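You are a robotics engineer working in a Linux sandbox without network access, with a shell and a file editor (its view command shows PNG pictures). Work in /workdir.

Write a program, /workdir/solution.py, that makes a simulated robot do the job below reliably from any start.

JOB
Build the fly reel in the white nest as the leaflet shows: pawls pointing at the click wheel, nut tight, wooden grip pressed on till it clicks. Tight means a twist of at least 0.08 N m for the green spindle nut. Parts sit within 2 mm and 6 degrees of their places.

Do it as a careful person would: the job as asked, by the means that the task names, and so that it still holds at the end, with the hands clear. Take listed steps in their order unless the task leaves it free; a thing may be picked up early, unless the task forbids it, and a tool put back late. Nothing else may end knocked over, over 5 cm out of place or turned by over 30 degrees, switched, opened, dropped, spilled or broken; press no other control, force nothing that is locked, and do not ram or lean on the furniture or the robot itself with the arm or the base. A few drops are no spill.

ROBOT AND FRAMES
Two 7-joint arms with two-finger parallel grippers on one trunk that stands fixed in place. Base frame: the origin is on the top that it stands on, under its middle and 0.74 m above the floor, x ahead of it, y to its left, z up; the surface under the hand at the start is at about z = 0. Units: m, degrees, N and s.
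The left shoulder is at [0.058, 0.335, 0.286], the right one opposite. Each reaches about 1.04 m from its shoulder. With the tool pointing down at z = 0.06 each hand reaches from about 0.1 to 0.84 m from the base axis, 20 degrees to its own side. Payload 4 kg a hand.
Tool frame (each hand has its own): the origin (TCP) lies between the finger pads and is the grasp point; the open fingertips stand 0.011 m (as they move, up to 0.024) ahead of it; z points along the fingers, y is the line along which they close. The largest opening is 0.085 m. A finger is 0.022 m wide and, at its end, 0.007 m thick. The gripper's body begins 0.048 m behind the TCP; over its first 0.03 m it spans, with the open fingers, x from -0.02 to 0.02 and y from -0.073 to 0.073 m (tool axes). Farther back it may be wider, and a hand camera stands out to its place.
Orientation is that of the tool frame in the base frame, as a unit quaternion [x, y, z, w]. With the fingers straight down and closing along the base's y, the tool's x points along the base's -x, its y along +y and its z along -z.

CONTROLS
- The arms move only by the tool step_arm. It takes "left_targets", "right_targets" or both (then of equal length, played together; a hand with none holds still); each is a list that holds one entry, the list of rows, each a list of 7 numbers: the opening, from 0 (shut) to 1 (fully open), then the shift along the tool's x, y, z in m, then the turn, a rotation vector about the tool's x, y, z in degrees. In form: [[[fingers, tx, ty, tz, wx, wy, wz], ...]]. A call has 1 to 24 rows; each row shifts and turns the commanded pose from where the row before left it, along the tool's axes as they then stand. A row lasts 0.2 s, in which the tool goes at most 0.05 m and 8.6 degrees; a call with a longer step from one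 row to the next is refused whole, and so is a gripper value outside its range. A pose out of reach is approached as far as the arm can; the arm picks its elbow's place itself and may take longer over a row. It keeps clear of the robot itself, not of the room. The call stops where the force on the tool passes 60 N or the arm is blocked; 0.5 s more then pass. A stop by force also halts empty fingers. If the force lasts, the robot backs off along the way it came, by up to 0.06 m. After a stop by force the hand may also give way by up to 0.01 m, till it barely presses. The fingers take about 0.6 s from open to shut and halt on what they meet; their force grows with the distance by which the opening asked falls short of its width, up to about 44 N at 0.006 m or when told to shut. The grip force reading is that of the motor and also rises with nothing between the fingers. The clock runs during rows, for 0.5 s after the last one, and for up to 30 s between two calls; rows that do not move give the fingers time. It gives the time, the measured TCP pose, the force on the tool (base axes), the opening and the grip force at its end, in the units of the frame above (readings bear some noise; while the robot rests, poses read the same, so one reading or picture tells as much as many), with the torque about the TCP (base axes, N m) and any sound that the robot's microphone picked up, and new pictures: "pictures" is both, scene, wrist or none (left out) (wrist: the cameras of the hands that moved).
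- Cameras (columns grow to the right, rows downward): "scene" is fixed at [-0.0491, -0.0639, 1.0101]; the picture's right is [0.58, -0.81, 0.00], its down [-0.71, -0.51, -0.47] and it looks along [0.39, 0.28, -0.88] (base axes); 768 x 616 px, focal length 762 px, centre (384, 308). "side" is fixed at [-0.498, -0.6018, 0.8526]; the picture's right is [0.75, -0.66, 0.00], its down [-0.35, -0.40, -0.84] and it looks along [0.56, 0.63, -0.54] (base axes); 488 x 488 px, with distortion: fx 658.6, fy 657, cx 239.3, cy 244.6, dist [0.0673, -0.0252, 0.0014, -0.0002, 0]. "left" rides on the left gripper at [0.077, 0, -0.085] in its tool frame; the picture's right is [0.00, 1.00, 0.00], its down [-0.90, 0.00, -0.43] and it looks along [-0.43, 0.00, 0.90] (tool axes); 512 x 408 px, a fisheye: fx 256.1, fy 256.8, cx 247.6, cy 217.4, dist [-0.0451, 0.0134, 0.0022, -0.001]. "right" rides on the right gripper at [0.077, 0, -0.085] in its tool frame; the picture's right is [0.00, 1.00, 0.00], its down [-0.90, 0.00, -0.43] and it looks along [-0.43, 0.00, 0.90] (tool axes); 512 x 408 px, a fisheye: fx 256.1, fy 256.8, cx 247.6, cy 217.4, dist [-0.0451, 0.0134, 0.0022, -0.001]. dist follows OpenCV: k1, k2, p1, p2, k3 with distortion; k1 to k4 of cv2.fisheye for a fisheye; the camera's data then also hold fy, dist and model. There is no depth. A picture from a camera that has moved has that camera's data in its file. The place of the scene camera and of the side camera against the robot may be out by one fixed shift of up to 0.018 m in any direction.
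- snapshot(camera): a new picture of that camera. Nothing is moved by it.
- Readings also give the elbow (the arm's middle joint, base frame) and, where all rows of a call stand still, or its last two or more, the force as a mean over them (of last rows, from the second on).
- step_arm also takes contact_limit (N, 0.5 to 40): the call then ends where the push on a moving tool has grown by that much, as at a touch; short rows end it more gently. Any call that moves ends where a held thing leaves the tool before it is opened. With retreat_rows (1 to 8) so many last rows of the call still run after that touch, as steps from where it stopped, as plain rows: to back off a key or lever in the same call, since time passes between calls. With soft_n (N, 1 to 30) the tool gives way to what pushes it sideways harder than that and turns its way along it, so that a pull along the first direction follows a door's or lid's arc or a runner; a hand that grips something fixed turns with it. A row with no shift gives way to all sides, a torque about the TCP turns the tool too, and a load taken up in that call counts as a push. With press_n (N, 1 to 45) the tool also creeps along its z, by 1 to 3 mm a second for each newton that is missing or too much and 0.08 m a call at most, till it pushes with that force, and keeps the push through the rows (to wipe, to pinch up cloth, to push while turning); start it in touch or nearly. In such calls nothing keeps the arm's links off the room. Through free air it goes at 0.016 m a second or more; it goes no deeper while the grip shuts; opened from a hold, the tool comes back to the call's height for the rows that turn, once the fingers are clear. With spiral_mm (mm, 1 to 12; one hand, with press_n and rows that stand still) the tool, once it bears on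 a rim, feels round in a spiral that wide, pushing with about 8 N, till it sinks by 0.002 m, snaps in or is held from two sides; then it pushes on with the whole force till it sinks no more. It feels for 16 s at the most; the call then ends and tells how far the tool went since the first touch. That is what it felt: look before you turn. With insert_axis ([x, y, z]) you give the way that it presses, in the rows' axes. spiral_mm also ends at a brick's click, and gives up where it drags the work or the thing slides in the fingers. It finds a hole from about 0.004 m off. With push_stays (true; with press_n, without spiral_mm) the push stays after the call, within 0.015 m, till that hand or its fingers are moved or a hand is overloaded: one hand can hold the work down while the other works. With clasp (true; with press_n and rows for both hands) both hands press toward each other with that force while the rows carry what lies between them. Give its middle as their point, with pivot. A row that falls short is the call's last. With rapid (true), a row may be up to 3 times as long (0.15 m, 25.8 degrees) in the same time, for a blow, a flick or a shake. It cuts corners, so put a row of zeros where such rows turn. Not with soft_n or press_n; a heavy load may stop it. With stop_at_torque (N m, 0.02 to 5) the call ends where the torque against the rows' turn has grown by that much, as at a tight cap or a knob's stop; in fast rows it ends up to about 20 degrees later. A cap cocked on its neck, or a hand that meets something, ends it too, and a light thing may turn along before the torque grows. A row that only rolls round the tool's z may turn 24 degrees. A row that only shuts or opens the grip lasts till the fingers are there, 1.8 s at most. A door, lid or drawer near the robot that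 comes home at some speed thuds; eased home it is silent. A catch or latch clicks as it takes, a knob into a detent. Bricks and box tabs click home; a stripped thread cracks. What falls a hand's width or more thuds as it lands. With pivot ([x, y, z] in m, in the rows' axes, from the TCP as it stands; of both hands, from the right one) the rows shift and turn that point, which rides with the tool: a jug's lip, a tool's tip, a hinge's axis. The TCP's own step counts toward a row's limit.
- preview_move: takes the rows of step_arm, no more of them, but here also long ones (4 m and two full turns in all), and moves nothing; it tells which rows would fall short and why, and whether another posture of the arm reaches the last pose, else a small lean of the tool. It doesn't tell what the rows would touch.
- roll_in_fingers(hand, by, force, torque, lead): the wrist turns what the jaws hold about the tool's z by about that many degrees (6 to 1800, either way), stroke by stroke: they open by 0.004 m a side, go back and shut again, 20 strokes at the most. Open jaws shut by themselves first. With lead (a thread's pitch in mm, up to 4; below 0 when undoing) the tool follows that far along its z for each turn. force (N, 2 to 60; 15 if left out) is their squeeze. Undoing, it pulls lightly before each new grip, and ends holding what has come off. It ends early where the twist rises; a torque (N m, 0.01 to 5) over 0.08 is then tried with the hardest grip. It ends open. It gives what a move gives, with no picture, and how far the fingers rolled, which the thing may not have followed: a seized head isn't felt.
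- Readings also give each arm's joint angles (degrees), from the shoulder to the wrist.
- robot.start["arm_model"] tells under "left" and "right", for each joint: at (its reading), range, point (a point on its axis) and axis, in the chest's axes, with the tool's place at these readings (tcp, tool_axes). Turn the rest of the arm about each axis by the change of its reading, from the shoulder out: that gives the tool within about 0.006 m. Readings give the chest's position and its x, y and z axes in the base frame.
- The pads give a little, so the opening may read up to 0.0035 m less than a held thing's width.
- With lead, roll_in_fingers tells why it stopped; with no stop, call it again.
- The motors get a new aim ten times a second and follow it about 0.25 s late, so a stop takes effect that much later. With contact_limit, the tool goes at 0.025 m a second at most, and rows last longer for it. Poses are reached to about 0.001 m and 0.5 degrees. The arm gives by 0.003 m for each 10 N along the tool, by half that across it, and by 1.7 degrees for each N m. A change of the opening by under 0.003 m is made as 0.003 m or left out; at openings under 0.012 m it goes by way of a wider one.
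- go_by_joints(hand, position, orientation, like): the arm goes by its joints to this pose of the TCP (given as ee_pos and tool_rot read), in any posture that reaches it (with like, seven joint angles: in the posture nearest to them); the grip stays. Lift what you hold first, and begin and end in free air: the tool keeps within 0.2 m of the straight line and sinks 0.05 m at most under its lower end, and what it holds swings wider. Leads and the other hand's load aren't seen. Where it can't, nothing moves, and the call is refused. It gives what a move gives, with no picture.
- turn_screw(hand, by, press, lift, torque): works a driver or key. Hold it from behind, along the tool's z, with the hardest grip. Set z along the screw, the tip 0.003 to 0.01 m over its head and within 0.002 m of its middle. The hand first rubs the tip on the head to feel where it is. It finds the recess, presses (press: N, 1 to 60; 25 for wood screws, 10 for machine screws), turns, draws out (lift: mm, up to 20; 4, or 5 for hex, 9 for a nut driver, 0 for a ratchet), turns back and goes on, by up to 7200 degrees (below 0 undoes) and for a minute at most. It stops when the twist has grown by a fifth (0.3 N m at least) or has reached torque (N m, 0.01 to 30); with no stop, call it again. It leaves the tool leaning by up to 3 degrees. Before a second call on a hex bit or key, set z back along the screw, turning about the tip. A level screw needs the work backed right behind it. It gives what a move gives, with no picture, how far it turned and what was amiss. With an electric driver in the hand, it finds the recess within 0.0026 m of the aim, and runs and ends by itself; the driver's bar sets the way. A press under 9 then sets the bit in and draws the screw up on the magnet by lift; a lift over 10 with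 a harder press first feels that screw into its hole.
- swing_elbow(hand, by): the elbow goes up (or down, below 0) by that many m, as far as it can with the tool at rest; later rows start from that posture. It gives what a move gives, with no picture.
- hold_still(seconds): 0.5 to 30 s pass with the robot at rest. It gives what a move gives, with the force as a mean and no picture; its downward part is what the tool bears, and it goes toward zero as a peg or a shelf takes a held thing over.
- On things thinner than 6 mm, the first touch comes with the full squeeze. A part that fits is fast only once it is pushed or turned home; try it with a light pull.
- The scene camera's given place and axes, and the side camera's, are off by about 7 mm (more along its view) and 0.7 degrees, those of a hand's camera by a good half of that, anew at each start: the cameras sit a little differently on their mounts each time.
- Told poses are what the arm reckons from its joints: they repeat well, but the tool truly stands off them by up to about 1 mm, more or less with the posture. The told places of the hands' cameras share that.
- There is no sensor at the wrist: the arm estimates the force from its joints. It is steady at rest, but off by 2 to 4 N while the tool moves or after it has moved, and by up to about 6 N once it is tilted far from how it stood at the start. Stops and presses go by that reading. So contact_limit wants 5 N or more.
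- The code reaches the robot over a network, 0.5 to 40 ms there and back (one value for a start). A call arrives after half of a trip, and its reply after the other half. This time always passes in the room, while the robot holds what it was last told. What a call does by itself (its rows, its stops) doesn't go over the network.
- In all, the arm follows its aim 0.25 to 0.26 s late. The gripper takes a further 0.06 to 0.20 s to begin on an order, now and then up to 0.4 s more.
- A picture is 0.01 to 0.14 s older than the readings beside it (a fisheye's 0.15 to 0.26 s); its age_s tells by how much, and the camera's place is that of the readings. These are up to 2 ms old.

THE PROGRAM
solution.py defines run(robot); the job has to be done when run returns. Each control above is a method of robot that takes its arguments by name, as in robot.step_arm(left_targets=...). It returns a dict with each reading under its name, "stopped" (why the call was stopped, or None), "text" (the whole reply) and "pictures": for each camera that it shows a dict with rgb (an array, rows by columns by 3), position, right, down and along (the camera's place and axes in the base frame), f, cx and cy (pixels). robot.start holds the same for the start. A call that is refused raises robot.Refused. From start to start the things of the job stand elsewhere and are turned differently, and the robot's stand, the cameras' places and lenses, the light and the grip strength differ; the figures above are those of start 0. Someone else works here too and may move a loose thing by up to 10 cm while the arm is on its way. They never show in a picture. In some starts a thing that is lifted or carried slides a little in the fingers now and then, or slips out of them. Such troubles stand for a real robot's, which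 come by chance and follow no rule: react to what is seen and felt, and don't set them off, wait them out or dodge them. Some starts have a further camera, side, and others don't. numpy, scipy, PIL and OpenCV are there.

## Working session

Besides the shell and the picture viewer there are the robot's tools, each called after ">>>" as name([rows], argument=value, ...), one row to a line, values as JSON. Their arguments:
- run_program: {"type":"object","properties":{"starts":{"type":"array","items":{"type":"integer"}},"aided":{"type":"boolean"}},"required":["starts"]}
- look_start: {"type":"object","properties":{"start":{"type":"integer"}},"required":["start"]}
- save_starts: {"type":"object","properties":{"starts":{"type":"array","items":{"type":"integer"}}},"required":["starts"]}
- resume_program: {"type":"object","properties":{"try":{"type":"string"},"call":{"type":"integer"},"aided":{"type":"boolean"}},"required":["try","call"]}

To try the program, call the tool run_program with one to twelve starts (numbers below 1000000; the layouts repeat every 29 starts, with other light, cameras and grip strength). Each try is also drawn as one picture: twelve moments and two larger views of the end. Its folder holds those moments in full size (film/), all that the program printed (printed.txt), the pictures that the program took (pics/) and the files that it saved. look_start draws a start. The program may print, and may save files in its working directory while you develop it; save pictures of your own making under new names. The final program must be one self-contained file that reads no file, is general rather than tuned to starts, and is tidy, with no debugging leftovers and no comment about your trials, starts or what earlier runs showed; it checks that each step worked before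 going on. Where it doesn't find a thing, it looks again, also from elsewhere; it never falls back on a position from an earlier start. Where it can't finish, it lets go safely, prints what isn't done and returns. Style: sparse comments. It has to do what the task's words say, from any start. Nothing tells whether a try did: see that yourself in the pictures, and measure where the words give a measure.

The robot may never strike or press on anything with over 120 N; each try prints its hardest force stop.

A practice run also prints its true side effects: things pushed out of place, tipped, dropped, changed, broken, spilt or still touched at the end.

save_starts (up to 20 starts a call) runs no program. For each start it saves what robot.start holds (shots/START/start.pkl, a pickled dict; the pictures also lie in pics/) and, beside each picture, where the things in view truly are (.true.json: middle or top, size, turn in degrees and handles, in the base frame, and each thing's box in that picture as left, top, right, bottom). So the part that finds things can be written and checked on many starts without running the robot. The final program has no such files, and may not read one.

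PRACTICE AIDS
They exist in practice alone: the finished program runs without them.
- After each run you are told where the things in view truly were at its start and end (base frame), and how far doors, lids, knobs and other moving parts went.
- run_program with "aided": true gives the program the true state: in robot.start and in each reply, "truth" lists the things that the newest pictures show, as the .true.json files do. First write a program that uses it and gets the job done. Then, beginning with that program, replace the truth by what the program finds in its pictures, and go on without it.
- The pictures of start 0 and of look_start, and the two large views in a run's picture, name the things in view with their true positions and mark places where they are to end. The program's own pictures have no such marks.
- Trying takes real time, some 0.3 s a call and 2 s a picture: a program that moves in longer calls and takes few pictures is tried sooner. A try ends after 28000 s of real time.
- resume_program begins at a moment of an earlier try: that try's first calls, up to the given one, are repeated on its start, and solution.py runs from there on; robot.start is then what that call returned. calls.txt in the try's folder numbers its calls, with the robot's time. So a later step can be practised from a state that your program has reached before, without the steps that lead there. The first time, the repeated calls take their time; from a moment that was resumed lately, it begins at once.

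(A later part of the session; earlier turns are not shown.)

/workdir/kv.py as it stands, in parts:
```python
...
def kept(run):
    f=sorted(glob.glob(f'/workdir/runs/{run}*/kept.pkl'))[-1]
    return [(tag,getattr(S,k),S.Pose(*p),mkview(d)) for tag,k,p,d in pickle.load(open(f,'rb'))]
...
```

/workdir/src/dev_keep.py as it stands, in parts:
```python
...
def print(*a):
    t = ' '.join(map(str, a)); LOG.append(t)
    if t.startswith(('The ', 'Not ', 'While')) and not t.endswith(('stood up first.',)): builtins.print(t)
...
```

```bash
cd /workdir && sed -n 260,490p src/d_job.py; cat src/dev_keep.py
```

```text
SPOOL_TURN = -90
NUT_START, NUT_SEAT = 57.6 * MM, 52.7 * MM
GRIP_SEAT, GRIP_PIN_TOP = 27.5 * MM, 40 * MM


def any_turn(p):
    return [placed(p, yaw) for yaw in range(0, 360, 15)]


class Job(Handler):
    """The leaflet's steps."""

    def locate(self, base, view):
        """Updates the pose of the frame or the spool, unless it is mostly hidden."""
        pose, score = fit(base.kind, [view], base.pose, 0.003, 2 if base.kind is FRAME else 12)
        keep(view, 'base', base.kind, pose)  # dev
        print('  base', (base.pose.inv() @ pose).p[:2] * 1000, round(wrap(pose.yaw - base.pose.yaw), 2), round(score, 2))  # dev
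        if score > 0.17:
            # Against the small parts, the frame's outline fits a little too far from the camera.
            base.pose = pose.shifted(0.0007 * toward(hand_angles(view.hand)[0])) if base.kind is FRAME else pin_side(view, pose)

    def thread(self, part, base, places, tip, drop=-0.002):
        """Lowers a part over the pin whose tip is at this height; gives its place and how far above it it stopped."""
        place = places[self.pick_for(part, [raised(base.pose @ place, max(drop, 0) + MM) for place in places])]
        arm, entry = self.grasp.arm, tip - place.p[2]
        view = self.carry(raised(base.pose @ place, entry + 0.012))
        if not self.check_hold(view):
            raise Again('it slid in the fingers')
        if part.kind is not SPOOL:
            before = base.pose @ place.p
            self.locate(base, view)
            if flat(base.pose @ place.p - before) > 0.012:
                raise Again('its pin is elsewhere')
        arm.heard = ''
        high = self.lower(raised(base.pose @ place, drop)) + drop
        missed = entry - (0.0016 if part.kind is NUT else 0.0025)
        if high > (0.02 if part.kind is SPOOL else missed):
            arm.feel_round()
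            high = (arm.pose @ self.grasp.held).p[2] - (base.pose @ place).p[2]
            if high > missed:
                raise Again('it missed its pin')
            arm.move(raised(arm.aim, drop - high), step=0.003, contact_limit=TOUCH)
            high = (arm.pose @ self.grasp.held).p[2] - (base.pose @ place).p[2]
        return place, high

    def inspect(self, part, base, place, view):
        """Finds the part that was put at this place; gives how far off it is, in m and degrees."""
        part.pose, part.score = fit(part.kind, [view], base.pose @ place, 0.003, 15)
        if part.kind is PAWL:
            part.pose = polish(PAWL, view, part.pose)
        off = (base.pose @ place).inv() @ part.pose
        keep(view, 'placed', part.kind, part.pose)  # dev
        print('  placed', off.p[:2] * 1000, round(off.yaw, 1), round(part.score, 2))  # dev
        return (flat(off.p), off.yaw) if part.score > 0.5 * part.kind.least else (math.inf, 0.0)

    def put_frame(self, part):
        self.pick_for(part, [self.nest @ placed(SEAT)], LEANS[:5])
        arm, seat = self.grasp.arm, self.nest @ placed(SEAT)
        if not self.check_hold(self.carry(raised(seat, 0.025))):
            raise Again('it slid in the fingers')
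        if self.lower(raised(seat, -0.003)) > 0.0055:
            raise Again('it met the pegs')
        self.let_go()
        off, turn = self.inspect(part, Part(FRAME, self.nest), placed(SEAT), self.step_back(arm, 0.05))
        if off > 0.002 or abs(turn) > 4:
            raise Again('it did not settle between the pegs')

    def press_home(self, arm, part, seat, high):
        """Pushes a part down the spindle with a fingertip on either side; gives how far above its seat it ends."""
        top = seat.p[2] + (HUB_TOP if part.kind is SPOOL else part.kind.top)
        for _ in range(4):
            self.poise(arm, top + high, np.clip(part.kind.width - 0.0045, 0.0105, 0.014))
            missing = arm.press(top, lambda missing, gain, push: missing < 0.0013 and gain < MM and push > 12)
            arm.jaws(part.kind.width + 0.008, look=True)
            if missing < 0.002:
                return missing
            pose, score = fit(part.kind, [arm.view()], raised(seat, missing), 0.003)
            across = arm.aim.R[:, 1]
            print('  stuck', (pose.p - arm.aim.p) @ arm.aim.R * 1000, score)  # dev
            arm.move(raised(arm.aim, 0.003))
            if score > 0.5 * part.kind.least:
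                arm.move(arm.aim.shifted(across * (across @ (pose.p - arm.aim.p))))
        raise Trouble(f'the {part.kind.name} stays {missing / MM:.0f} mm above its seat')

    def put_on_spindle(self, part):
        frame, seat = self.built[0], UP * STACK[len(self.built)]
        place, high = self.thread(part, frame, [placed(seat, SPOOL_TURN)] if part.kind is SPOOL else any_turn(seat), SPINDLE_TOP)
        arm = self.grasp.arm
        self.let_go()
        if high > 0.0015:
            high = self.press_home(arm, part, frame.pose @ place, high)
        view = self.step_back(arm, 0.1 - arm.aim.p[2] + 0.02 * (part.kind is SPOOL))
        if part.kind is not SPOOL:
            self.locate(frame, view)
        if self.inspect(part, frame, place, view)[0] > 0.004 or high < -0.003:
            self.lose(part, 'it is not on the spindle')

    def put_on_pin(self, part):
        frame = self.built[0]
        first = placed(PAWL_PIN + UP * FLOOR, 90) if part.kind is PAWL else placed(SPRING_POST + UP * FLOOR)
        places = [place for place in (first, HALF_TURN @ first)
                  if all(flat((frame.pose @ place).p - other.pose.p) > 0.005 for other in self.built)]
        place, _ = self.thread(part, frame, places, PIN_TOP, 0.0045 if part.kind is PAWL else 0.002)
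        arm = self.grasp.arm
        self.let_go()
        for tries_left in range(3, -1, -1):
            view = self.step_back(arm, 0.095 - arm.aim.p[2])
            self.locate(frame, view)
            off, turn = self.inspect(part, frame, place, view)
            if off > 0.0028:
                self.lose(part, 'it is not on its pin')
            if abs(turn) < (2.5 if tries_left else 4.5):
                return
            if tries_left:
                pin, along = (frame.pose @ place).p, arm.aim.R[:, 0]
                clear_of_wheel = 0.005 * along * np.sign(along @ (pin - frame.pose.p))
                self.drag_round(arm, pin + clear_of_wheel + UP * part.kind.top, 0.0065, pin, -turn - np.sign(turn))
        raise Again('it does not point the right way')

    def put_nut(self, part):
        spool = self.built[-1]
        below = STACK[9]
        self.thread(part, spool, any_turn(UP * (NUT_START - below)), SPINDLE_TOP - below, -0.004)
        arm, start, turned = self.grasp.arm, self.grasp.arm.pose.p[2], 0.0
        self.grasp = None
        for _ in range(4):
            arm.follow(self.robot.roll_in_fingers(hand=arm.side, by=1080, force=15, torque=0.15, lead=0.9))
            arm.opening = arm.width
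            turned += arm.reply.get('fingers rolled', 0)
            print('  rolled', extras(arm.reply), round((start - arm.pose.p[2]) * 1000, 1))  # dev
            if arm.reply['stopped']:
                break
        tight = 'twist' in str(arm.reply['stopped'])
        arm.jaws(part.kind.width + 0.01)
        view = self.step_back(arm)
        self.locate(spool, view)
        if self.inspect(part, spool, placed(UP * (NUT_SEAT - below)), view)[0] > 0.006:
            self.lose(part, 'it fell off the spindle')
        if not tight or turned < 1200:
            raise Trouble('the nut did not run down tight')

    def stand_grip(self, part):
        spots = self.free_spots(part)
        hold, standing = plain_hold(part.kind, 180, -55), [spot_ @ LAID.inv() for spot_ in spots]
        plan = self.plan(part, standing, [hold], 12)
        if not plan:
            arm, points = self.arms[0], self.obstacles(part)
            self.fetch(part, [s for s in spots if abs(abs(arm.twist(s @ hold.pose)) - 90) < 35
                              and self.awkward(arm, s @ hold.pose, 0.03, points) < 3])
        arm, _, i = plan
        self.take(arm, part, hold)
        self.set_down(standing[i], GRIP)
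        raise Again('it had to be stood up first')

    def put_grip(self, part):
        if part.kind is LYING_GRIP:
            self.stand_grip(part)
        spool = self.built[-2]
        place, high = self.thread(part, spool, any_turn(GRIP_PIN + UP * GRIP_SEAT), GRIP_PIN_TOP)
        arm = self.grasp.arm
        self.let_go()
        top = (spool.pose @ place).p[2] + GRIP_LENGTH
        self.poise(arm, top + high, 0.0)
        arm.press(top, lambda missing, gain, push: 'snap' in arm.heard and gain < MM and push > 8)
        for _ in range(3):
            view = self.step_back(arm, 0.03)
            self.locate(spool, view)
            if self.inspect(part, spool, place, view)[0] > 0.004:
                self.lose(part, 'it is not on its pin')
            if 'snap' not in arm.heard:
                raise Trouble('the grip did not click')
            turn = wrap(self.built[0].pose.yaw + SPOOL_TURN - spool.pose.yaw)
            print('  spool off', turn)  # dev
            if abs(turn) < 2.5:
                break
            self.drag_round(arm, spool.pose @ (place.p + UP * GRIP_LENGTH), 0.0, spool.pose.p, turn)

    def step(self, needed):
        kind = needed[0]
        if not any(part.kind.name == kind.name for part in self.parts):
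            self.survey(needed)
        part = min((part for part in self.parts if part.kind.name == kind.name), key=lambda part: flat(part.pose.p - self.nest.p))
        steps = {FRAME: self.put_frame, PAWL: self.put_on_pin, SPRING: self.put_on_pin, NUT: self.put_nut, GRIP: self.put_grip}
        steps.get(kind, self.put_on_spindle)(part)
        self.parts.remove(part)
        self.built.append(part)

    def build(self):
        self.seek_nest()
        while len(self.built) < len(ORDER):
            needed = ORDER[len(self.built):]
            for _ in range(10):
                try:
                    dump_job(self, needed[0].name)  # dev
                    if self.grasp:
                        self.set_aside()
                    self.step(needed)
                    break
                except Again as why:
                    print(f'The {needed[0].name} once more: {why}.')
            else:
                raise Trouble(f'the {needed[0].name} could not be fitted')

    def withdraw(self):
        """Frees the hands and takes them away from the work."""
        if self.grasp:
            try:
                self.set_aside()
            except Again as why:
                print(f'While putting the part down: {why}.')
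        for arm in self.arms:
            self.park(arm)


def run(robot):
    robot = Counted(robot)  # dev
    job = Job(robot)
    if load_job(job): job.seek_nest = lambda: None  # dev
    try:
        job.build()
        print('The fly reel is built.')
    except Trouble as trouble:
        print(f'Not done: {trouble}. Still to fit:', ', '.join(kind.name for kind in ORDER[len(job.built):]))
    finally:  # dev
        dev_end()  # dev
    job.withdraw()


import pickle, base64, zlib
np.set_printoptions(precision=2, suppress=True, linewidth=200)
KEPT, STATES = [], []
RESUME = None
def keep(v, tag, kind, pose):
    d = dict(v.__dict__); d['gains'] = np.ones(3); d['rgb'] = np.clip(v.rgb, 0, 255).astype(np.uint8)
    for k in ('told', 'pose', 'hand'): d[k] = (d[k].p, d[k].R)
    KEPT.append((tag, [n for n, k in globals().items() if k is kind][0], (pose.p, pose.R), d))
class Counted:
    def __init__(self, robot): self.r, self.n, self.start = robot, 0, robot.start
    def __getattr__(self, name):
        f = getattr(self.r, name)
        if name == 'Refused': return f
        def call(**k):
            self.n += 1
            return f(**k)
        return call
import io
def dump_job(job, label):
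    class P(pickle.Pickler):
        def persistent_id(self, o):
            if isinstance(o, Counted): return 'robot'
            if isinstance(o, Kind) or isinstance(o, type) and o.__module__ == __name__:
                return [n for n, k in globals().items() if k is o][0]
            if isinstance(o, dict) and 'time_s' in o: return 'reply'
            if isinstance(o, View): return 'none'
    b = io.BytesIO(); P(b).dump({k: v for k, v in job.__dict__.items() if k != 'seek_nest'})
    STATES.append((label, job.robot.n, b.getvalue()))
    print('== state', len(STATES) - 1, label, 'call', job.robot.n)
def load_job(job):
    if not RESUME: return False
    class U(pickle.Unpickler):
        def persistent_load(self, n):
            return {'robot': job.robot, 'reply': job.robot.start, 'none': None}[n] if n in ('robot', 'reply', 'none') else globals()[n]
    job.robot.n = RESUME[0]
    old = U(io.BytesIO(zlib.decompress(base64.b64decode(RESUME[1])))).load()
    for new_arm, old_arm in zip(job.arms, old['arms']):
        for k, v in new_arm.__dict__.items(): old_arm.__dict__.setdefault(k, v)
    job.__dict__.update(old)
    return True
def dev_end():
    pickle.dump(KEPT, open('kept.pkl', 'wb')); pickle.dump(STATES, open('states.pkl', 'wb'))
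def extras(reply):
    return {k: v for k, v in reply.items() if v is not None and not k.startswith(('truth', 'time_s', 'left_', 'chest', 'text', 'pictures', 'right_', 'right joints', 'left joints', 'stopped in'))}
import builtins
LOG = []
def print(*a):
    t = ' '.join(map(str, a)); LOG.append(t)
    if t.startswith(('The ', 'Not ', 'While')) and not t.endswith(('stood up first.',)): builtins.print(t)
_end = dev_end
def dev_end():
    _end(); open('log.txt', 'w').write('\n'.join(LOG) + '\n')
def verdict():
    T = next((d['truth'] for *_, d in KEPT[::-1] if d.get('truth')), None)
    F = [t for t in T or [] if t['name'] == 'fly reel frame']
    if not F: return
    F = F[0]; fp = placed(at_height(F['centre'], 0) - 0.008 * toward(F['yaw'] + 90), F['yaw'] + 90)
    want = {'bronze click wheel': [(0, 0, 15.3)], 'red pawl': [(0, 21.2, 14), (0, -21.2, 14)], 'pawl spring': [(4, 31.2, 14), (-4, -31.2, 14)],
            'small spool bearing': [(0, 0, 23), (0, 0, 45)], 'brass bearing spacer': [(0, 0, 34)], 'fly reel spool': [(0, 0, 41)],
            'green spindle nut': [(0, 0, 66)], 'wooden grip': [(0, -38.2, 61.3)]}
    out, n = [], 0
    for t in T:
        if t['name'] in want:
            n += 1
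            d = min(np.linalg.norm(fp.inv() @ t['centre'] * 1000 - w) for w in want[t['name']])
            yaw = abs(wrap(2 * (t['yaw'] - F['yaw'])) / 2) if 'pawl' in t['name'] else abs(wrap(t['yaw'] - F['yaw'])) if t['name'] == 'fly reel spool' else 0
            if d > 1.6 or yaw > 3.5 or t['tilt'] > 3: out.append((t['name'], round(d, 1), yaw, t['tilt']))
    print('The verdict:', n, 'seen; frame z', F['centre'][2], 'tilt', F['tilt'], 'odd:', out)
_end2 = dev_end
def dev_end():
    verdict(); _end2()
```

```bash
cd /workdir && cat kv.py dv.py feas.py tl.py; cat nests.json | head -c 1500; ls runs | tail -30
```

```text
from dv import *
def kept(run):
    f=sorted(glob.glob(f'/workdir/runs/{run}*/kept.pkl'))[-1]
    return [(tag,getattr(S,k),S.Pose(*p),mkview(d)) for tag,k,p,d in pickle.load(open(f,'rb'))]
if __name__=='__main__':
    K=kept(sys.argv[1]); a=int(sys.argv[2]) if len(sys.argv)>2 else 0; b=int(sys.argv[3]) if len(sys.argv)>3 else a+30
    tags=sys.argv[4].split(',') if len(sys.argv)>4 else None
    ims=[]
    for i,(tag,k,p,v) in enumerate(K):
        if a<=i<b and (not tags or tag in tags):
            ims.append(draw(k,v,p,*((240,1) if k.radius>0.02 else (120,2) if k is S.SPRING else (80,3)),f'{i} {tag} {k.name}'))
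    print(len(K)); save('a',tile(ims,6))
import sys, pickle, glob, os
sys.path.insert(0,'/workdir')
import numpy as np, cv2
np.set_printoptions(precision=4, suppress=True, linewidth=200)
from tl import truth
import types
S=types.ModuleType('S'); sys.modules['S']=S
for f in sorted(glob.glob('/workdir/src/[a-c]_*.py')):
    exec(compile(open(f).read(),f,'exec'),S.__dict__)
def mkview(d):
    v=S.View.__new__(S.View); v.__dict__.update(d)
    v.rgb=d['rgb'].astype(np.float32)*np.float32(d['gains'])
    for k in ('told','pose','hand'): setattr(v,k,S.Pose(*d[k]))
    return v
def survey(s):
    f=sorted(glob.glob(f'/workdir/runs/*_start{s}/survey.pkl'))[-1]
    d=pickle.load(open(f,'rb'))
    return [mkview(v) for v in d['views']], S.placed(*d['nest'])
def save(name,rgb):
    cv2.imwrite('/workdir/v/'+name+'.png',np.clip(rgb,0,255).astype(np.uint8)[...,::-1])
def tile(ims,k):
    ims=list(ims); ims+=[ims[0]*0]*(-len(ims)%k)
    return np.vstack([np.hstack(ims[i:i+k]) for i in range(0,len(ims),k)])
FIX13={'left':np.r_[np.array([0.445,-0.842,1.51])/1000,np.radians([-0.109,-0.068,-0.227])],'right':np.r_[np.array([-1.479,-1.243,7.713])/1000,np.radians([0.184,0.579,-0.343])]}
def oldviews(run,tag):
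    log=pickle.load(open(f'/workdir/runs/{run}/log.pkl','rb'))
    out=[]
    for side in ('left','right'):
        n=[e for e in log if e['side']==side and e['tag']=='nest']
        if not n: continue
        v=S.View(n[0]['pic'],FIX13[side],np.ones(3)); nest=S.find_nest(v)
        g=np.array([200,200,190.])/np.median(v.sample(nest@S.plan_grid(S.UP*0.005,0.04,0.004)),axis=(0,1))
        for e in log:
            if e['tag']==tag and e['side']==side:
                v=S.View(e['pic'],FIX13[side],g); v.hand=S.Pose(e.get('cp'),e.get('cR')); out.append(v)
    return out
def draw(kind,v,pose,size=80,zoom=3,label=''):
    o=S.Outline(kind,v,pose); c=(o.uv.min(0)+o.uv.max(0))/2
    im=cv2.resize(cv2.getRectSubPix(v.rgb,(size,size),tuple(map(float,c))),None,fx=zoom,fy=zoom,interpolation=cv2.INTER_CUBIC)
    sup=o.support(np.zeros((1,4)))[0]
    for p,s in zip((o.uv-c+size/2)*zoom-0.5,sup):
        cv2.circle(im,tuple(np.round(p).astype(int).tolist()),0,(0,255,0) if s>0.3 else (255,255,0) if s>0 else (255,0,255),-1)
    im=np.clip(im,0,255).astype(np.uint8)
    cv2.putText(im,label,(2,12),0,0.42,(255,255,255),1)
    return im
KN={'fly reel frame':S.FRAME,'bronze click wheel':S.WHEEL,'red pawl':S.PAWL,'pawl spring':S.SPRING,'small spool bearing':S.BEARING,'brass bearing spacer':S.SPACER,'fly reel spool':S.SPOOL,'green spindle nut':S.NUT,'wooden grip':S.LYING_GRIP}
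def tpose(t):
    c=S.at_height(t['centre'],0); y=t['yaw']; n=t['name']
    if n=='pawl spring': return S.placed(c-0.0183*S.toward(y+90),y+90)
    if n=='red pawl': return S.placed(c+0.002*S.toward(y),y+180)
    if n=='wooden grip': return S.placed(c,y+180)
    if n=='fly reel frame': return S.placed(c-0.008*S.toward(y+90),y+90)
    return S.placed(c,y)
from dv import *
import json,time
src=open('src/d_job.py').read()
exec(compile(src,'d','exec'),S.__dict__)
NE=json.load(open('nests.json'))
class R: pass
def job_for(s):
    r=R(); r.start=pickle.load(open(f'shots/{s}/start.pkl','rb'))
    j=S.Job(r); p,y=NE[str(s)]; j.set_nest(S.placed([*p,0],y))
    j.parts=[S.Part(KN[t['name']],tpose(t)) for t in truth(s) if t['name'] in KN]
    return j
def best(j,part,targets,holds,limit=20):
    o=[(x[0][0],a.side[0],x[0]) for a in j.arms for x in [j.options(a,part,targets,holds,limit)] if x]
    return min(o,key=lambda x:x[0]) if o else (99,'-',None)
if __name__=='__main__':
  for s in map(int,sys.argv[1:]) if len(sys.argv)>1 else range(29):
    j=job_for(s); F=j.nest@S.placed(S.SEAT); out=[]; n={}
    for i,k in enumerate(S.ORDER):
        c=[p for p in j.parts if p.kind.name==k.name]
        if not c: out.append(k.name[:3]+' ?'); continue
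        part=min(c,key=lambda p:S.flat(p.pose.p-j.nest.p)); leans=(0,); sides=None
        if k is S.FRAME: T=[F]; leans=S.LEANS
        elif k in (S.PAWL,S.SPRING):
            first=S.placed(S.PAWL_PIN+S.UP*(S.FLOOR+0.0055),90) if k is S.PAWL else S.placed(S.SPRING_POST+S.UP*(S.FLOOR+0.003))
            T=[F@x for x in (first,S.placed([0,0,0],180)@first) if all(S.flat((F@x).p-o.pose.p)>0.005 for o in j.built)]
        elif k is S.SPOOL: T=[F@S.placed(S.UP*0.016,-90)]
        elif k is S.NUT: T=S.any_turn(F.p+S.UP*0.058)
        elif k is S.GRIP: T=[x@S.LAID.inv() for x in j.free_spots(part)]; leans=(-55,); sides=(180,)
        else: T=S.any_turn(F.p+S.UP*(S.STACK[i]+0.001))
        c,a,o=best(j,part,T,S.plain_holds(part.kind,leans) if not sides else [S.plain_hold(part.kind,180,-55)]); txt=f'{k.name[:3]} {a}{c:.0f}'
        if c>9:
            c2,a2,_=best(j,part,j.free_spots(part),S.spare_holds(part.kind)); txt+=f'/{a2}{c2:.0f}'
            if c2>6: txt+=str((j.nest.inv()@part.pose.p)[:2].round(2))
        out.append(txt)
        j.parts.remove(part); part.pose=S.raised(T[o[2][0]] if o else T[0],-0.0055 if k is S.PAWL else -0.003 if k is S.SPRING else 0); j.built.append(part)
    print(s,' '.join(out),flush=True)
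import json,glob
def truth(s):
    out=[]
    for f in glob.glob(f'/workdir/shots/{s}/pics/*.true.json'):
        for t in json.load(open(f))['things']:
            if not any(o['name']==t['name'] and o['centre']==t['centre'] for o in out): out.append(t)
    return out
{"0": [[0.265, 0.244], 5.9], "1": [[0.332, 0.163], -4.0], "2": [[0.356, 0.081], -5.5], "3": [[0.306, 0.348], 2.9], "4": [[0.327, 0.06], -6.5], "5": [[0.306, 0.109], 3.6], "6": [[0.339, 0.074], -4.5], "7": [[0.334, 0.199], -0.1], "8": [[0.343, 0.062], -5.6], "9": [[0.332, 0.061], -5.6], "10": [[0.341, 0.084], -3.7], "11": [[0.352, 0.144], -1.2], "12": [[0.327, 0.128], -0.7], "13": [[0.301, 0.105], 1.2], "14": [[0.347, 0.173], 4.6], "15": [[0.333, 0.158], 2.5], "16": [[0.343, 0.175], 6.4], "17": [[0.352, 0.036], -6.8], "18": [[0.341, 0.101], 4.6], "19": [[0.352, 0.122], 3.9], "20": [[0.321, 0.081], -1.4], "21": [[0.336, 0.194], -0.5], "22": [[0.353, 0.141], -5.5], "23": [[0.301, 0.111], -1.4], "24": [[0.374, 0.1], -7.3], "25": [[0.269, 0.339], -0.4], "26": [[0.332, 0.103], 4.2], "27": [[0.288, 0.1], -0.2], "28": [[0.248, 0.092], 7.2]}027_start31
028_start42
028_start43
028_start44
029_start42
029_start43
029_start44
029_start55
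030_start42
031_start42
031_start43
031_start44
031_start55
032_start55
033_start55
034_start55
035_start42
036_start42
036_start43
036_start44
036_start55
037_start58
037_start59
037_start60
037_start61
037_start62
037_start63
037_start64
037_start65
038_start64
```

```bash
cd /workdir && grep -n "state\|once more\|plan \|SHORT\|preview\|Not done" runs/037_start63/log.txt | tail -60 | cut -c1-330
```

```text
1:== state 0 frame call 3
6:plan frame left [ 5. 15.] [244.  15.] [-0.96 -1.67 59.22] 2.0
14:== state 1 click wheel call 57
15:plan click wheel left [225.  -0.] [244.  -0.] [ 0.    0.   25.68] 0.0
25:== state 2 pawl call 70
26:plan pawl left [49. -0.] [94. -0.] [ 0.   0.  28.2] 3.4
36:== state 3 pawl call 83
37:plan pawl left [253.  -0.] [-86.  -0.] [ 0.   0.  28.2] 3.2
47:== state 4 spring call 96
48:plan spring left [189.  -0.] [199.  -0.] [ 0.   0.  28.7] 4.8
58:== state 5 spring call 109
59:plan spring right [199.  -0.] [19. -0.] [ 0.   0.  28.7] 5.9
64:   SHORT [281.98  76.74  60.01] [20. -0.] [167.6 162.2 105.3] [197.   0.] [-0.2  0.3  0.1] [42.6, 60.0, -70.3, 90.1, 58.8, 72.7, 74.7] {'stopped': 'stopped in row 5 (right hand): the held thing left the tool; the commanded pose is now the measured one', 'heard': 'thud'}
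66:The spring once more: it slipped out of the fingers.
67:== state 6 spring call 126
70:plan spring right [227.  -0.] [19. -0.] [ 0.   0.  28.7] 7.5
80:== state 7 bearing call 164
81:plan bearing right [30. -0.] [19. -0.] [ 0.  0. 26.] 1.7
117:== state 8 spacer call 211
118:plan spacer right [45. -0.] [34. -0.] [ 0.   0.  27.2] 0.4
128:== state 9 bearing call 223
129:plan bearing right [60. -0.] [34. -0.] [ 0.  0. 26.] 0.0
148:== state 10 spool call 248
149:plan spool right [12. -0.] [34. -0.] [ 0.    0.   50.88] 0.0
160:== state 11 nut call 267
161:plan nut right [30. -0.] [17. -0.] [ 0.    0.   26.96] 0.0
174:== state 12 grip call 282
175:plan grip right [ 23. -15.] [-30. -15.] [11.42 -0.   27.52] 1.2
183:The grip once more: it had to be moved first.
184:== state 13 grip call 294
185:plan grip right [-31.  -0.] [-30.  -0.] [ 9.5  0.  25.4] 0.0
193:The grip once more: it had to be moved first.
194:== state 14 grip call 306
195:plan grip right [-31.  -0.] [-30.  -0.] [ 9.5  0.  25.4] 0.0
203:The grip once more: it had to be moved first.
204:== state 15 grip call 318
205:plan grip right [-31.  -0.] [-30.  -0.] [ 9.5  0.  25.4] 0.0
213:The grip once more: it had to be moved first.
214:== state 16 grip call 330
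215:plan grip right [-31.  -0.] [-30.  -0.] [ 9.5  0.  25.4] 0.0
223:The grip once more: it had to be moved first.
224:== state 17 grip call 342
225:plan grip right [-31.  -0.] [-30.  -0.] [ 9.5  0.  25.4] 0.0
233:The grip once more: it had to be moved first.
234:== state 18 grip call 354
235:plan grip right [-31.  -0.] [-30.  -0.] [ 9.5  0.  25.4] 0.0
243:The grip once more: it had to be moved first.
244:== state 19 grip call 366
245:plan grip right [-31.  -0.] [-30.  -0.] [ 9.5  0.  25.4] 0.0
253:The grip once more: it had to be moved first.
254:== state 20 grip call 378
255:plan grip right [-31.  -0.] [-30.  -0.] [ 9.5  0.  25.4] 0.0
263:The grip once more: it had to be moved first.
264:== state 21 grip call 390
265:   preview 8 right hand would fall short: row 4, 5, 6, 7, 8 (row 4: the arm would meet the other arm; short by 0.0 m and 7.0 degrees; no clear posture reaches the last pose from here; it does with the tool turned by [11.0, 6.0, 9.0] degrees about the base axes)
266:plan grip right [-30.  -0.] [-30.  -0.] [ 9.5  0.  25.4] 0.0
274:The grip once more: it had to be moved first.
275:Not done: the grip could not be fitted. Still to fit: grip
```

```bash
cd /workdir && cat runs/037_start62/log.txt | cut -c1-330 | tail -40
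```

```text
  closed 0.0077 0.34 [-0.03 -0.22  1.03] -0.1
  carried 0.0077 0.34 [-0.27  0.18  0.  ] 0.3
  lowered [0.13 0.09 3.23] True [ 2.4 -0.8  2.9] 
  placed [ 0.32 -0.09] 0.2 0.41
== state 1 click wheel call 58
plan click wheel left [270.  -0.] [-67.  -0.] [ 0.    0.   25.68] 0.0
  seen [-0.99 -3.05] 0.0 0.57
  seen [ 0.  -0.1] 0.0 0.51
  down [ 0.56 -0.17 -0.48] False [ 0.4 -3.1 -0.2]
  closed 0.0223 0.48 [-0.17 -0.16 -0.33] -0.0
  carried 0.0223 0.41 [ 0.   -0.23  0.  ] -0.0
  base [-0.23 -0.34] 0.16 0.35
  lowered [0.05 0.13 2.29] False [ 0.3 -0.8  5.6] 
  base [-0.33  0.64] 0.0 0.39
  placed [0.22 0.49] 0.0 0.6
== state 2 pawl call 71
plan pawl left [-27.  -0.] [84. -0.] [ 0.   0.  28.2] 3.3
  seen [ 2.49 -0.29] 8.7 0.58
  seen [ 0.35 -0.24] -2.5 0.39
  down [ 0.36  0.27 -0.4 ] False [-0.7 -2.8 -0.7]
  closed 0.012 0.16 [0.89 0.28 0.03] -0.1
  carried 0.012 0.19 [ 0.   -0.04  0.  ] -0.0
  base [-0.19  0.29] -0.13 0.21
  lowered [ 0.17  0.69 -0.17] False [ 1.  -1.2 -1.4] 
  base [-0.43  0.34] 0.58 0.28
  placed [0.68 0.7 ] -1.4 0.78
== state 3 pawl call 84
   unwound [-59.2, 26.9, 20.2, 64.3, -8.9, 90.0, -37.7]
   preview 8 right hand would fall short: row 2, 3, 8 (row 2: joint 6 at its end (1 is at the shoulder); short by 0.002 m and 25.0 degrees; no clear posture reaches the last pose from here)
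   preview 8 right hand would fall short: row 2, 3, 8 (row 2: joint 6 at its end (1 is at the shoulder); short by 0.0 m and 29.0 degrees; no clear posture reaches the last pose from here)
   preview 8 right hand would fall short: row 8 (row 8: the arm would meet the robot's body; short by 0.036 m and 0.0 degrees; no clear posture reaches the last pose from here)
   preview 8 right hand would fall short: row 8 (row 8: the arm would meet the robot's body; short by 0.037 m and 0.0 degrees; no clear posture reaches the last pose from here)
   preview 12 right hand would fall short: row 5, 6, 7, 12 (row 5: joint 6 at its end (1 is at the shoulder); short by 0.002 m and 17.0 degrees; no clear posture reaches the last pose from here)
   preview 10 right hand would fall short: row 4, 5, 10 (row 4: joint 6 at its end (1 is at the shoulder); short by 0.002 m and 8.0 degrees; no clear posture reaches the last pose from here)
   preview 8 right hand would fall short: row 1, 2, 3, 4, 5, 8 (row 1: joint 6 at its end (1 is at the shoulder); short by 0.001 m and 5.0 degrees; no clear posture reaches the last pose from here; it does with the tool turned by [5.0, 21.0, -21.0] degrees about the base a
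   preview 12 right hand would fall short: row 6, 12 (row 6: joint 6, 7 at its end (1 is at the shoulder); short by 0.001 m and 7.0 degrees; no clear posture reaches the last pose from here)
   preview 10 right hand would fall short: row 10 (row 10: the arm would meet the robot's body; short by 0.037 m and 0.0 degrees; no clear posture reaches the last pose from here)
   preview 12 right hand would fall short: row 5, 6, 7, 8, 9, 12 (row 5: joint 6 at its end (1 is at the shoulder); short by 0.001 m and 36.0 degrees; no clear posture reaches the last pose from here; it does with the tool turned by [-17.0, 19.0, -15.0] degrees about the ba
Not done: the pawl lies out of reach. Still to fit: pawl, spring, spring, bearing, spacer, bearing, spool, nut, grip
The verdict: 11 seen; frame z 0.037 tilt 0 odd: [('pawl spring', np.float64(124.0), 10.0, 0), ('small spool bearing', np.float64(158.1), 0, 0), ('red pawl', np.float64(249.7), 32.0, 0), ('pawl spring', np.float64(157.2), 62.0, 0), ('small spool bearing', np.float64(239.9), 0, 0), ('brass bearing spacer', np.float64(201.5), 0, 0)
```

```bash
cd /workdir && awk '/state 2 /,/state 7 /' runs/037_start60/log.txt | cut -c1-200; tail -3 runs/037_start60/log.txt
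```

```text
== state 2 pawl call 68
plan pawl left [-33.  -0.] [84. -0.] [ 0.   0.  28.2] 3.3
  seen [ 1.56 -0.85] -2.4 0.67
  seen [-0.34 -0.2 ] 0.7 0.47
  down [ 0.09 -0.1   0.3 ] False [ 0.  -0.8  1.4]
  closed 0.012 0.19 [-0.28  0.4  -0.29] 0.0
  carried 0.012 0.23 [0.23 0.1  0.  ] -0.0
  base [-0.12 -0.49] -0.09 0.26
  lowered [-0.24  0.41 -0.99] False [ 1.  -0.1  0.4] 
  base [-0.72 -0.09] 0.0 0.33
  placed [0.4  0.17] 1.5 0.82
== state 3 pawl call 81
plan pawl left [-62.  -0.] [264.  -0.] [ 0.   0.  28.2] 3.3
  seen [ 1.38 -0.8 ] 1.8 0.7
  seen [-0.47 -0.16] -0.7 0.49
  down [-0.1   0.57  0.3 ] False [-0.7  0.2  0.4]
  closed 0.012 0.2 [-0.31  0.17 -0.52] -0.1
  carried 0.012 0.27 [ 0.1   0.06 -0.  ] 0.0
  base [-0.49 -0.56] -0.14 0.28
  lowered [ 0.31  0.29 -0.62] False [ 1.  -0.5 -0.2] 
  base [0.43 0.72] -0.16 0.33
  placed [ 0.33 -0.25] -0.6 0.83
== state 4 spring call 94
plan spring right [102.  -0.] [ 9. -0.] [ 0.   0.  28.7] 5.5
  seen [-1.57 -0.66] 0.0 0.61
  seen [ 0.28 -0.2 ] 0.3 0.54
  down [-0.24  0.29  0.5 ] False [1.2 0.8 1.2]
  closed 0.0107 0.37 [-0.09 -0.29 -0.41] 0.2
  carried 0.0107 0.61 [-0.16 -0.06 -0.  ] -0.0
  base [-0.49  0.6 ] 0.2 0.42
  lowered [ 0.03 -0.49  1.59] False [ 0.3 -0.3  4.8] 
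  base [-0.52 -0.31] 0.14 0.49
  placed [-0.18  0.62] -1.5 0.56
== state 5 spring call 113
plan spring right [80. 15.] [45. 15.] [-1.86  0.5  27.52] 1.9
  seen [0.56 0.19] -0.2 0.58
  seen [-0.12 -0.65] -0.2 0.5
  down [-0.93 -0.04  0.48] False [1.1 0.8 0.8]
  closed 0.0107 0.34 [-0.19  0.29 -0.28] -1.4
  carried 0.0107 0.28 [-0.32 -0.06 -0.  ] 1.0
  lowered [-0.22 -0.58  2.99] True [0.5 1.5 1.6] 
  seen [ 0.04 -0.47] 1.1 0.53
The spring once more: it had to be moved first.
== state 6 spring call 125
   unwound [-58.8, 27.2, 20.0, 64.1, -9.0, 90.0, -38.2]
plan spring left [256.  -0.] [189.  -0.] [ 0.   0.  28.7] 5.6
  seen [ 0.53 -0.87] 0.4 0.7
  seen [-0.37 -0.06] -0.2 0.48
  down [-2.15  1.16  0.5 ] False [ 0.7 -0.3 -1. ]
  closed 0.0107 0.34 [ 1.27  0.05 -0.21] 3.5
  carried 0.0107 0.56 [ 0.23 -0.   -0.  ] 0.3
  base [-0.19 -0.37] -0.2 0.42
  lowered [-0.62 -0.19  1.09] False [ 0.3 -0.2  1.6] 
  base [ 0.21 -0.13] 0.0 0.47
  placed [0.53 0.13] -0.4 0.59
== state 7 bearing call 145
  spool off -0.21291800863093613
The fly reel is built.
The verdict: 11 seen; frame z 0.037 tilt 0 odd: [('red pawl', np.float64(1.2), 13.0, 0), ('wooden grip', np.float64(1.8), 0, 1)]
```

```bash
cd /workdir && cat > t.py <<'E'
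from kv import *
K=kept('037_start60')
for i,(tag,k,p,v) in enumerate(K):
    T=v.truth or []
    F=[t for t in T if t['name']=='fly reel frame']
    print(i,tag,k.name,[(t['centre'],t['yaw']) for t in T if t['name']=='red pawl'],[t['yaw'] for t in F], [(t['yaw']) for t in T if t['name'] in('bronze click wheel','fly reel spool')])
E
python3 t.py | tail -62
```

```text
28 closed spring [([0.356, 0.102, 0.014], 85.0), ([0.351, 0.06, 0.014], -96.0)] [-96.0] [-89.0, 67.0]
29 hover spring [([0.356, 0.102, 0.014], 85.0), ([0.351, 0.06, 0.014], -96.0)] [-96.0] [-89.0, 67.0]
30 base frame [([0.356, 0.102, 0.014], 85.0), ([0.351, 0.06, 0.014], -96.0)] [-96.0] [-89.0, 67.0]
31 base frame [([0.356, 0.102, 0.014], 85.0), ([0.351, 0.06, 0.014], -96.0)] [-96.0] [-89.0, 67.0]
32 placed spring [([0.356, 0.102, 0.014], 85.0), ([0.351, 0.06, 0.014], -96.0)] [-96.0] [-89.0, 67.0]
33 take spring [([0.356, 0.102, 0.014], 85.0), ([0.351, 0.06, 0.014], -96.0)] [-96.0] [-89.0, 67.0]
34 take spring [([0.356, 0.102, 0.014], 85.0), ([0.351, 0.06, 0.014], -96.0)] [-96.0] [-89.0, 67.0]
35 closed spring [([0.356, 0.102, 0.014], 85.0), ([0.351, 0.06, 0.014], -96.0)] [-96.0] [-89.0, 67.0]
36 hover spring [([0.356, 0.102, 0.014], 85.0), ([0.351, 0.06, 0.014], -96.0)] [-96.0] [-89.0, 67.0]
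37 down spring [([0.356, 0.102, 0.014], 85.0), ([0.351, 0.06, 0.014], -96.0)] [-96.0] [-89.0, 67.0]
38 take spring [([0.356, 0.102, 0.014], 85.0), ([0.351, 0.06, 0.014], -96.0)] [-96.0] [-89.0, 67.0]
39 take spring [([0.356, 0.102, 0.014], 85.0), ([0.351, 0.06, 0.014], -96.0)] [-96.0] [-89.0, 67.0]
40 closed spring [([0.356, 0.102, 0.014], 85.0), ([0.351, 0.06, 0.014], -96.0)] [-96.0] [-89.0, 67.0]
41 hover spring [([0.356, 0.102, 0.014], 85.0), ([0.351, 0.06, 0.014], -96.0)] [-96.0] [-89.0, 67.0]
42 base frame [([0.356, 0.102, 0.014], 85.0), ([0.351, 0.06, 0.014], -96.0)] [-96.0] [-89.0, 67.0]
43 base frame [([0.355, 0.102, 0.014], 85.0), ([0.351, 0.06, 0.014], -96.0)] [-96.0] [-89.0, 67.0]
44 placed spring [([0.355, 0.102, 0.014], 85.0), ([0.351, 0.06, 0.014], -96.0)] [-96.0] [-89.0, 67.0]
45 take bearing [([0.355, 0.102, 0.014], 85.0), ([0.351, 0.06, 0.014], -96.0)] [-96.0] [-89.0, 67.0]
46 take bearing [([0.355, 0.102, 0.014], 85.0), ([0.351, 0.06, 0.014], -96.0)] [-96.0] [-89.0, 67.0]
47 closed bearing [([0.355, 0.102, 0.014], 85.0), ([0.351, 0.06, 0.014], -96.0)] [-96.0] [-89.0, 67.0]
48 hover bearing [([0.355, 0.102, 0.014], 85.0), ([0.351, 0.06, 0.014], -96.0)] [-96.0] [-89.0, 67.0]
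49 base frame [([0.355, 0.102, 0.014], 85.0), ([0.351, 0.06, 0.014], -96.0)] [-96.0] [-89.0, 67.0]
50 base frame [([0.356, 0.102, 0.014], 85.0), ([0.352, 0.06, 0.014], -96.0)] [-96.0] [-89.0, 67.0]
51 placed bearing [([0.356, 0.102, 0.014], 85.0), ([0.352, 0.06, 0.014], -96.0)] [-96.0] [-89.0, 67.0]
52 take spacer [([0.356, 0.102, 0.014], 85.0), ([0.352, 0.06, 0.014], -96.0)] [-96.0] [-89.0, 67.0]
53 take spacer [([0.356, 0.102, 0.014], 85.0), ([0.352, 0.06, 0.014], -96.0)] [-96.0] [-89.0, 67.0]
54 closed spacer [([0.356, 0.102, 0.014], 85.0), ([0.352, 0.06, 0.014], -96.0)] [-96.0] [-89.0, 67.0]
55 hover spacer [([0.356, 0.102, 0.014], 85.0), ([0.352, 0.06, 0.014], -96.0)] [-96.0] [-89.0, 67.0]
56 base frame [([0.356, 0.102, 0.014], 85.0), ([0.352, 0.06, 0.014], -96.0)] [-96.0] [-89.0, 67.0]
57 base frame [([0.357, 0.102, 0.014], 85.0), ([0.353, 0.06, 0.014], -96.0)] [-96.0] [-89.0, 67.0]
58 placed spacer [([0.357, 0.102, 0.014], 85.0), ([0.353, 0.06, 0.014], -96.0)] [-96.0] [-89.0, 67.0]
59 take bearing [([0.357, 0.102, 0.014], 85.0), ([0.353, 0.06, 0.014], -96.0)] [-96.0] [-89.0, 67.0]
60 take bearing [([0.357, 0.102, 0.014], 85.0), ([0.353, 0.06, 0.014], -96.0)] [-96.0] [-89.0, 67.0]
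61 closed bearing [([0.357, 0.102, 0.014], 85.0), ([0.353, 0.06, 0.014], -96.0)] [-96.0] [-89.0, 67.0]
62 hover bearing [([0.357, 0.102, 0.014], 85.0), ([0.353, 0.06, 0.014], -96.0)] [-96.0] [-89.0, 67.0]
63 base frame [([0.357, 0.102, 0.014], 85.0), ([0.353, 0.06, 0.014], -96.0)] [-96.0] [-89.0, 67.0]
64 base frame [([0.356, 0.102, 0.014], 84.0), ([0.352, 0.06, 0.014], -96.0)] [-96.0] [-90.0, 67.0]
65 placed bearing [([0.356, 0.102, 0.014], 84.0), ([0.352, 0.06, 0.014], -96.0)] [-96.0] [-90.0, 67.0]
66 take spool [([0.356, 0.102, 0.014], 84.0), ([0.352, 0.06, 0.014], -96.0)] [-96.0] [-90.0, 67.0]
67 take spool [([0.356, 0.102, 0.014], 84.0), ([0.352, 0.06, 0.014], -96.0)] [-96.0] [-90.0, 67.0]
68 closed spool [([0.356, 0.102, 0.014], 84.0), ([0.352, 0.06, 0.014], -96.0)] [-96.0] [-90.0, 67.0]
69 hover spool [([0.356, 0.102, 0.014], 84.0), ([0.352, 0.06, 0.014], -96.0)] [-96.0] [-90.0, -96.0]
70 placed spool [([0.356, 0.102, 0.014], 85.0), ([0.352, 0.06, 0.014], -96.0)] [-96.0] [-90.0, -96.0]
71 take nut [([0.356, 0.102, 0.014], 85.0), ([0.352, 0.06, 0.014], -96.0)] [-96.0] [-90.0, -96.0]
72 take nut [([0.356, 0.102, 0.014], 85.0), ([0.352, 0.06, 0.014], -96.0)] [-96.0] [-90.0, -96.0]
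73 closed nut [([0.356, 0.102, 0.014], 85.0), ([0.352, 0.06, 0.014], -96.0)] [-96.0] [-90.0, -96.0]
74 hover nut [([0.356, 0.102, 0.014], 85.0), ([0.352, 0.06, 0.014], -96.0)] [-96.0] [-90.0, -96.0]
75 base spool [([0.356, 0.102, 0.014], 85.0), ([0.352, 0.06, 0.014], -96.0)] [-96.0] [-90.0, -96.0]
76 base spool [([0.356, 0.102, 0.014], 72.0), ([0.353, 0.06, 0.014], -93.0)] [-95.0] [-88.0, -96.0]
77 placed nut [([0.356, 0.102, 0.014], 72.0), ([0.353, 0.06, 0.014], -93.0)] [-95.0] [-88.0, -96.0]
78 take grip [([0.356, 0.102, 0.014], 72.0), ([0.353, 0.06, 0.014], -93.0)] [-95.0] [-88.0, -96.0]
79 take grip [([0.356, 0.102, 0.014], 72.0), ([0.353, 0.06, 0.014], -93.0)] [-95.0] [-88.0, -96.0]
80 closed grip [([0.356, 0.102, 0.014], 72.0), ([0.353, 0.06, 0.014], -93.0)] [-95.0] [-88.0, -96.0]
81 hover grip [([0.356, 0.102, 0.014], 72.0), ([0.353, 0.06, 0.014], -93.0)] [-95.0] [-88.0, -96.0]
82 down grip [([0.356, 0.102, 0.014], 72.0), ([0.353, 0.06, 0.014], -93.0)] [-95.0] [-88.0, -96.0]
83 take grip [([0.356, 0.102, 0.014], 72.0), ([0.353, 0.06, 0.014], -93.0)] [-95.0] [-88.0, -96.0]
84 take grip [([0.356, 0.102, 0.014], 72.0), ([0.353, 0.06, 0.014], -93.0)] [-95.0] [-88.0, -96.0]
85 closed grip [([0.356, 0.102, 0.014], 72.0), ([0.353, 0.06, 0.014], -93.0)] [-95.0] [-88.0, -96.0]
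86 hover grip [([0.356, 0.102, 0.014], 72.0), ([0.353, 0.06, 0.014], -93.0)] [-95.0] [-88.0, -96.0]
87 base spool [([0.356, 0.102, 0.014], 72.0), ([0.353, 0.06, 0.014], -93.0)] [-95.0] [-88.0, -96.0]
88 base spool [([0.356, 0.102, 0.014], 72.0), ([0.353, 0.06, 0.014], -93.0)] [-95.0] [-89.0, -97.0]
89 placed grip [([0.356, 0.102, 0.014], 72.0), ([0.353, 0.06, 0.014], -93.0)] [-95.0] [-89.0, -97.0]
```

```bash
cd /workdir && awk '/state 11 /,/state 12 /' runs/037_start60/log.txt | cut -c1-400; for r in 036_start42 036_start43 036_start44 036_start55 037_start63; do echo $r; grep -A14 "state.*nut" runs/$r/log.txt | grep -v "seen\|down\|base" | cut -c1-330; grep verdict runs/$r/log.txt; done; ls runs/037_start60; grep -n roll runs/037_start60/calls.txt | cut -c1-300
```

```text
== state 11 nut call 225
plan nut left [ 0. -0.] [25. -0.] [ 0.    0.   26.96] 0.8
  seen [0.09 0.  ] 0.0 0.67
  seen [1.04 0.  ] 0.0 0.55
  down [ 0.04 -1.   -0.36] False [-0.4  0.3 -0.3]
  closed 0.0216 0.35 [-1.43 -0.33  0.39] 0.0
  carried 0.0216 0.38 [0.39 0.06 0.  ] 0.0
  base [-0.08 -0.4 ] -0.38 0.69
  lowered [-0.49 -0.67  5.13] True [ 0.2  0.4 -1. ] 
  rolled {'fingers rolled': 1010.0, 'strokes': 6} 3.6
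  rolled {'fingers rolled': 890.0, 'strokes': 6} 6.4
  rolled {'stopped': 'the twist at the wrist rose to the torque asked for', 'fingers rolled': 245.0, 'strokes': 4} 7.3
  base [-0.82  1.08] 0.0 0.81
  placed [ 1.17 -0.22] 0.0 0.64
== state 12 grip call 240
036_start42
== state 11 nut call 236
plan nut right [195.  -0.] [181.  -0.] [ 0.    0.   26.96] 0.0
  closed 0.0213 0.29 [-0.69 -0.3   0.71] -0.1
  carried 0.0213 0.37 [0.23 0.06 0.  ] 0.0
  lowered [ 0.44 -0.11  5.05] True [ 0.8 -0.1  0.9] 
  rolled {'fingers rolled': 1030.0, 'strokes': 6} 2.8
  rolled {'fingers rolled': 910.0, 'strokes': 6} 3.8
  rolled {'stopped': 'the twist at the wrist rose to the torque asked for', 'fingers rolled': 193.0, 'strokes': 4} 4.6
  placed [0.29 1.38] 0.0 0.64
== state 12 grip call 251
036_start43
== state 14 nut call 279
plan nut left [-30.  -0.] [-56.  -0.] [ 0.    0.   26.96] 0.8
  closed 0.0211 0.26 [ 0.05 -0.29  0.45] 0.1
  carried 0.0211 0.46 [-2.05  1.44 -0.  ] 0.0
The nut once more: it slid in the fingers.
== state 15 nut call 287
  carried 0.0211 0.37 [-2.05  1.44  0.  ] 0.0
  lowered [-0.14  0.43  0.79] True [-0.2 -1.4  2.3] 
plan nut left [270.  -0.] [259.  -0.] [ 0.    0.   26.96] 0.0
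  closed 0.0211 0.28 [ 0.1  -0.01 -0.79] -0.1
  carried 0.0211 0.4 [-0.06  0.    0.  ] 0.0
  lowered [ 0.07 -0.2   4.66] True [ 0.1 -0.5  0.9] 
  rolled {'fingers rolled': 880.0, 'strokes': 6} 2.8
  rolled {'fingers rolled': 900.0, 'strokes': 6} 5.2
  rolled {'stopped': 'the twist at the wrist rose to the torque asked for', 'fingers rolled': 373.0, 'strokes': 5} 7.0
036_start44
== state 11 nut call 255
   preview 11 right hand would fall short: row 6 (row 6: the arm would meet the other arm; short by 0.019 m and 0.0 degrees; another posture of the arm reaches the last pose)
   preview 11 right hand would fall short: row 6 (row 6: the arm would meet the other arm; short by 0.019 m and 0.0 degrees; another posture of the arm reaches the last pose)
   preview 11 right hand would fall short: row 6 (row 6: the arm would meet the other arm; short by 0.019 m and 0.0 degrees; another posture of the arm reaches the last pose)
plan nut right [-15.  15.] [-15.  15.] [ 1.8  -0.48 27.29] 1.0
  closed 0.0213 0.31 [ 1.02 -0.19  0.2 ] -0.2
  carried 0.0213 0.32 [-2.62  0.47  0.  ] 0.0
  lowered [-0.09  0.22  3.11] True [1.9 1.5 0.4] 
The nut once more: it had to be moved first.
== state 12 nut call 273
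plan nut right [-15.  -0.] [-27.  -0.] [ 0.    0.   26.96] 0.0
  closed 0.0213 0.34 [ 0.28 -0.14  0.68] -0.0
  carried 0.0213 0.41 [-0.23  0.1  -0.  ] -0.0
  lowered [-0.81  0.22  4.93] True [ 2.5  0.9 -0.2] 
  rolled {'fingers rolled': 820.0, 'strokes': 6} 2.8
  rolled {'fingers rolled': 900.0, 'strokes': 6} 5.7
  rolled {'stopped': 'the twist at the wrist rose to the torque asked for', 'fingers rolled': 425.0, 'strokes': 5} 7.0
  placed [-0.85  1.46] -0.0 0.63
== state 13 grip call 288
036_start55
== state 10 nut call 222
plan nut right [165.  -0.] [155.  -0.] [ 0.    0.   26.96] 0.0
  closed 0.0213 0.3 [-0.17 -0.06  0.68] -0.1
  carried 0.0213 0.4 [-0.15 -0.06  0.  ] 0.0
  lowered [ 0.64 -0.3   4.72] True [-0.5  0.2  0.2] 
  rolled {'fingers rolled': 1020.0, 'strokes': 6} 2.4
  rolled {'fingers rolled': 900.0, 'strokes': 6} 3.2
  rolled {'stopped': 'the twist at the wrist rose to the torque asked for', 'fingers rolled': 219.0, 'strokes': 4} 3.9
  placed [-0.48  0.89] 0.0 0.6
== state 11 grip call 237
037_start63
== state 11 nut call 267
plan nut right [30. -0.] [17. -0.] [ 0.    0.   26.96] 0.0
  closed 0.0216 0.29 [0.05 0.05 0.66] 0.0
  carried 0.0216 0.39 [0.72 0.45 0.  ] -0.0
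  lowered [ 0.17 -0.26  4.71] True [0.1 0.1 1.8] 
  rolled {'fingers rolled': 880.0, 'strokes': 6} 2.9
  rolled {'fingers rolled': 900.0, 'strokes': 6} 4.9
  rolled {'stopped': 'the twist at the wrist rose to the torque asked for', 'fingers rolled': 373.0, 'strokes': 5} 4.7
  placed [-0.59  1.47] 0.0 0.65
== state 12 grip call 282
The verdict: 11 seen; frame z 0.037 tilt 0 odd: [('wooden grip', np.float64(196.0), 0, 86)]
calls.txt
film
film.png
kept.pkl
log.txt
pics
printed.txt
solution.py
states.pkl
236:236 551.9 s roll_in_fingers
237:237 622.1 s roll_in_fingers
238:238 658.7 s roll_in_fingers
```

```bash
cd /workdir && cat > t.py <<'E'
from kv import *
for r in sys.argv[1:]:
  try: K=kept(r)
  except Exception as e: print(r,e); continue
  print(r)
  for i,(tag,k,p,v) in enumerate(K):
    T=v.truth or []
    F=[t for t in T if t['name']=='fly reel frame']
    if k.name=='nut' and tag in('hover','placed'): print(i,tag,k.name,[(t['centre'],t['yaw']) for t in T if t['name']=='red pawl'],[(t['centre'],t['yaw']) for t in F], [(t['yaw']) for t in T if t['name'] in('bronze click wheel','fly reel spool','pawl spring')])
E
python3 t.py 037_start60 037_start63 036_start42 036_start43 036_start44 036_start55; cat runs/037_start60/printed.txt | tail -20; ls runs/037_start60/film
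```

```text
037_start60
74 hover nut [([0.356, 0.102, 0.014], 85.0), ([0.352, 0.06, 0.014], -96.0)] [([0.362, 0.08, 0.037], -96.0)] [-90.0, -96.0, 84.0, -96.0]
77 placed nut [([0.356, 0.102, 0.014], 72.0), ([0.353, 0.06, 0.014], -93.0)] [([0.363, 0.08, 0.037], -95.0)] [-88.0, -95.0, 85.0, -96.0]
037_start63
79 hover nut [([0.303, 0.132, 0.014], 93.0), ([0.305, 0.09, 0.014], -87.0)] [([0.312, 0.111, 0.037], -87.0)] [-89.0, 94.0, -86.0, -89.0]
82 placed nut [([0.302, 0.132, 0.014], 93.0), ([0.305, 0.09, 0.014], -86.0)] [([0.312, 0.111, 0.037], -86.0)] [-88.0, 94.0, -86.0, -87.0]
036_start42 list index out of range
036_start43 list index out of range
036_start44 list index out of range
036_start55 list index out of range
The spring once more: it had to be moved first.
The fly reel is built.
The verdict: 11 seen; frame z 0.037 tilt 0 odd: [('red pawl', np.float64(1.2), 13.0, 0), ('wooden grip', np.float64(1.8), 0, 1)]
00_0s.png
01_29s.png
02_53s.png
03_85s.png
04_119s.png
05_157s.png
06_218s.png
07_273s.png
08_344s.png
09_429s.png
10_622s.png
11_744s.png
```

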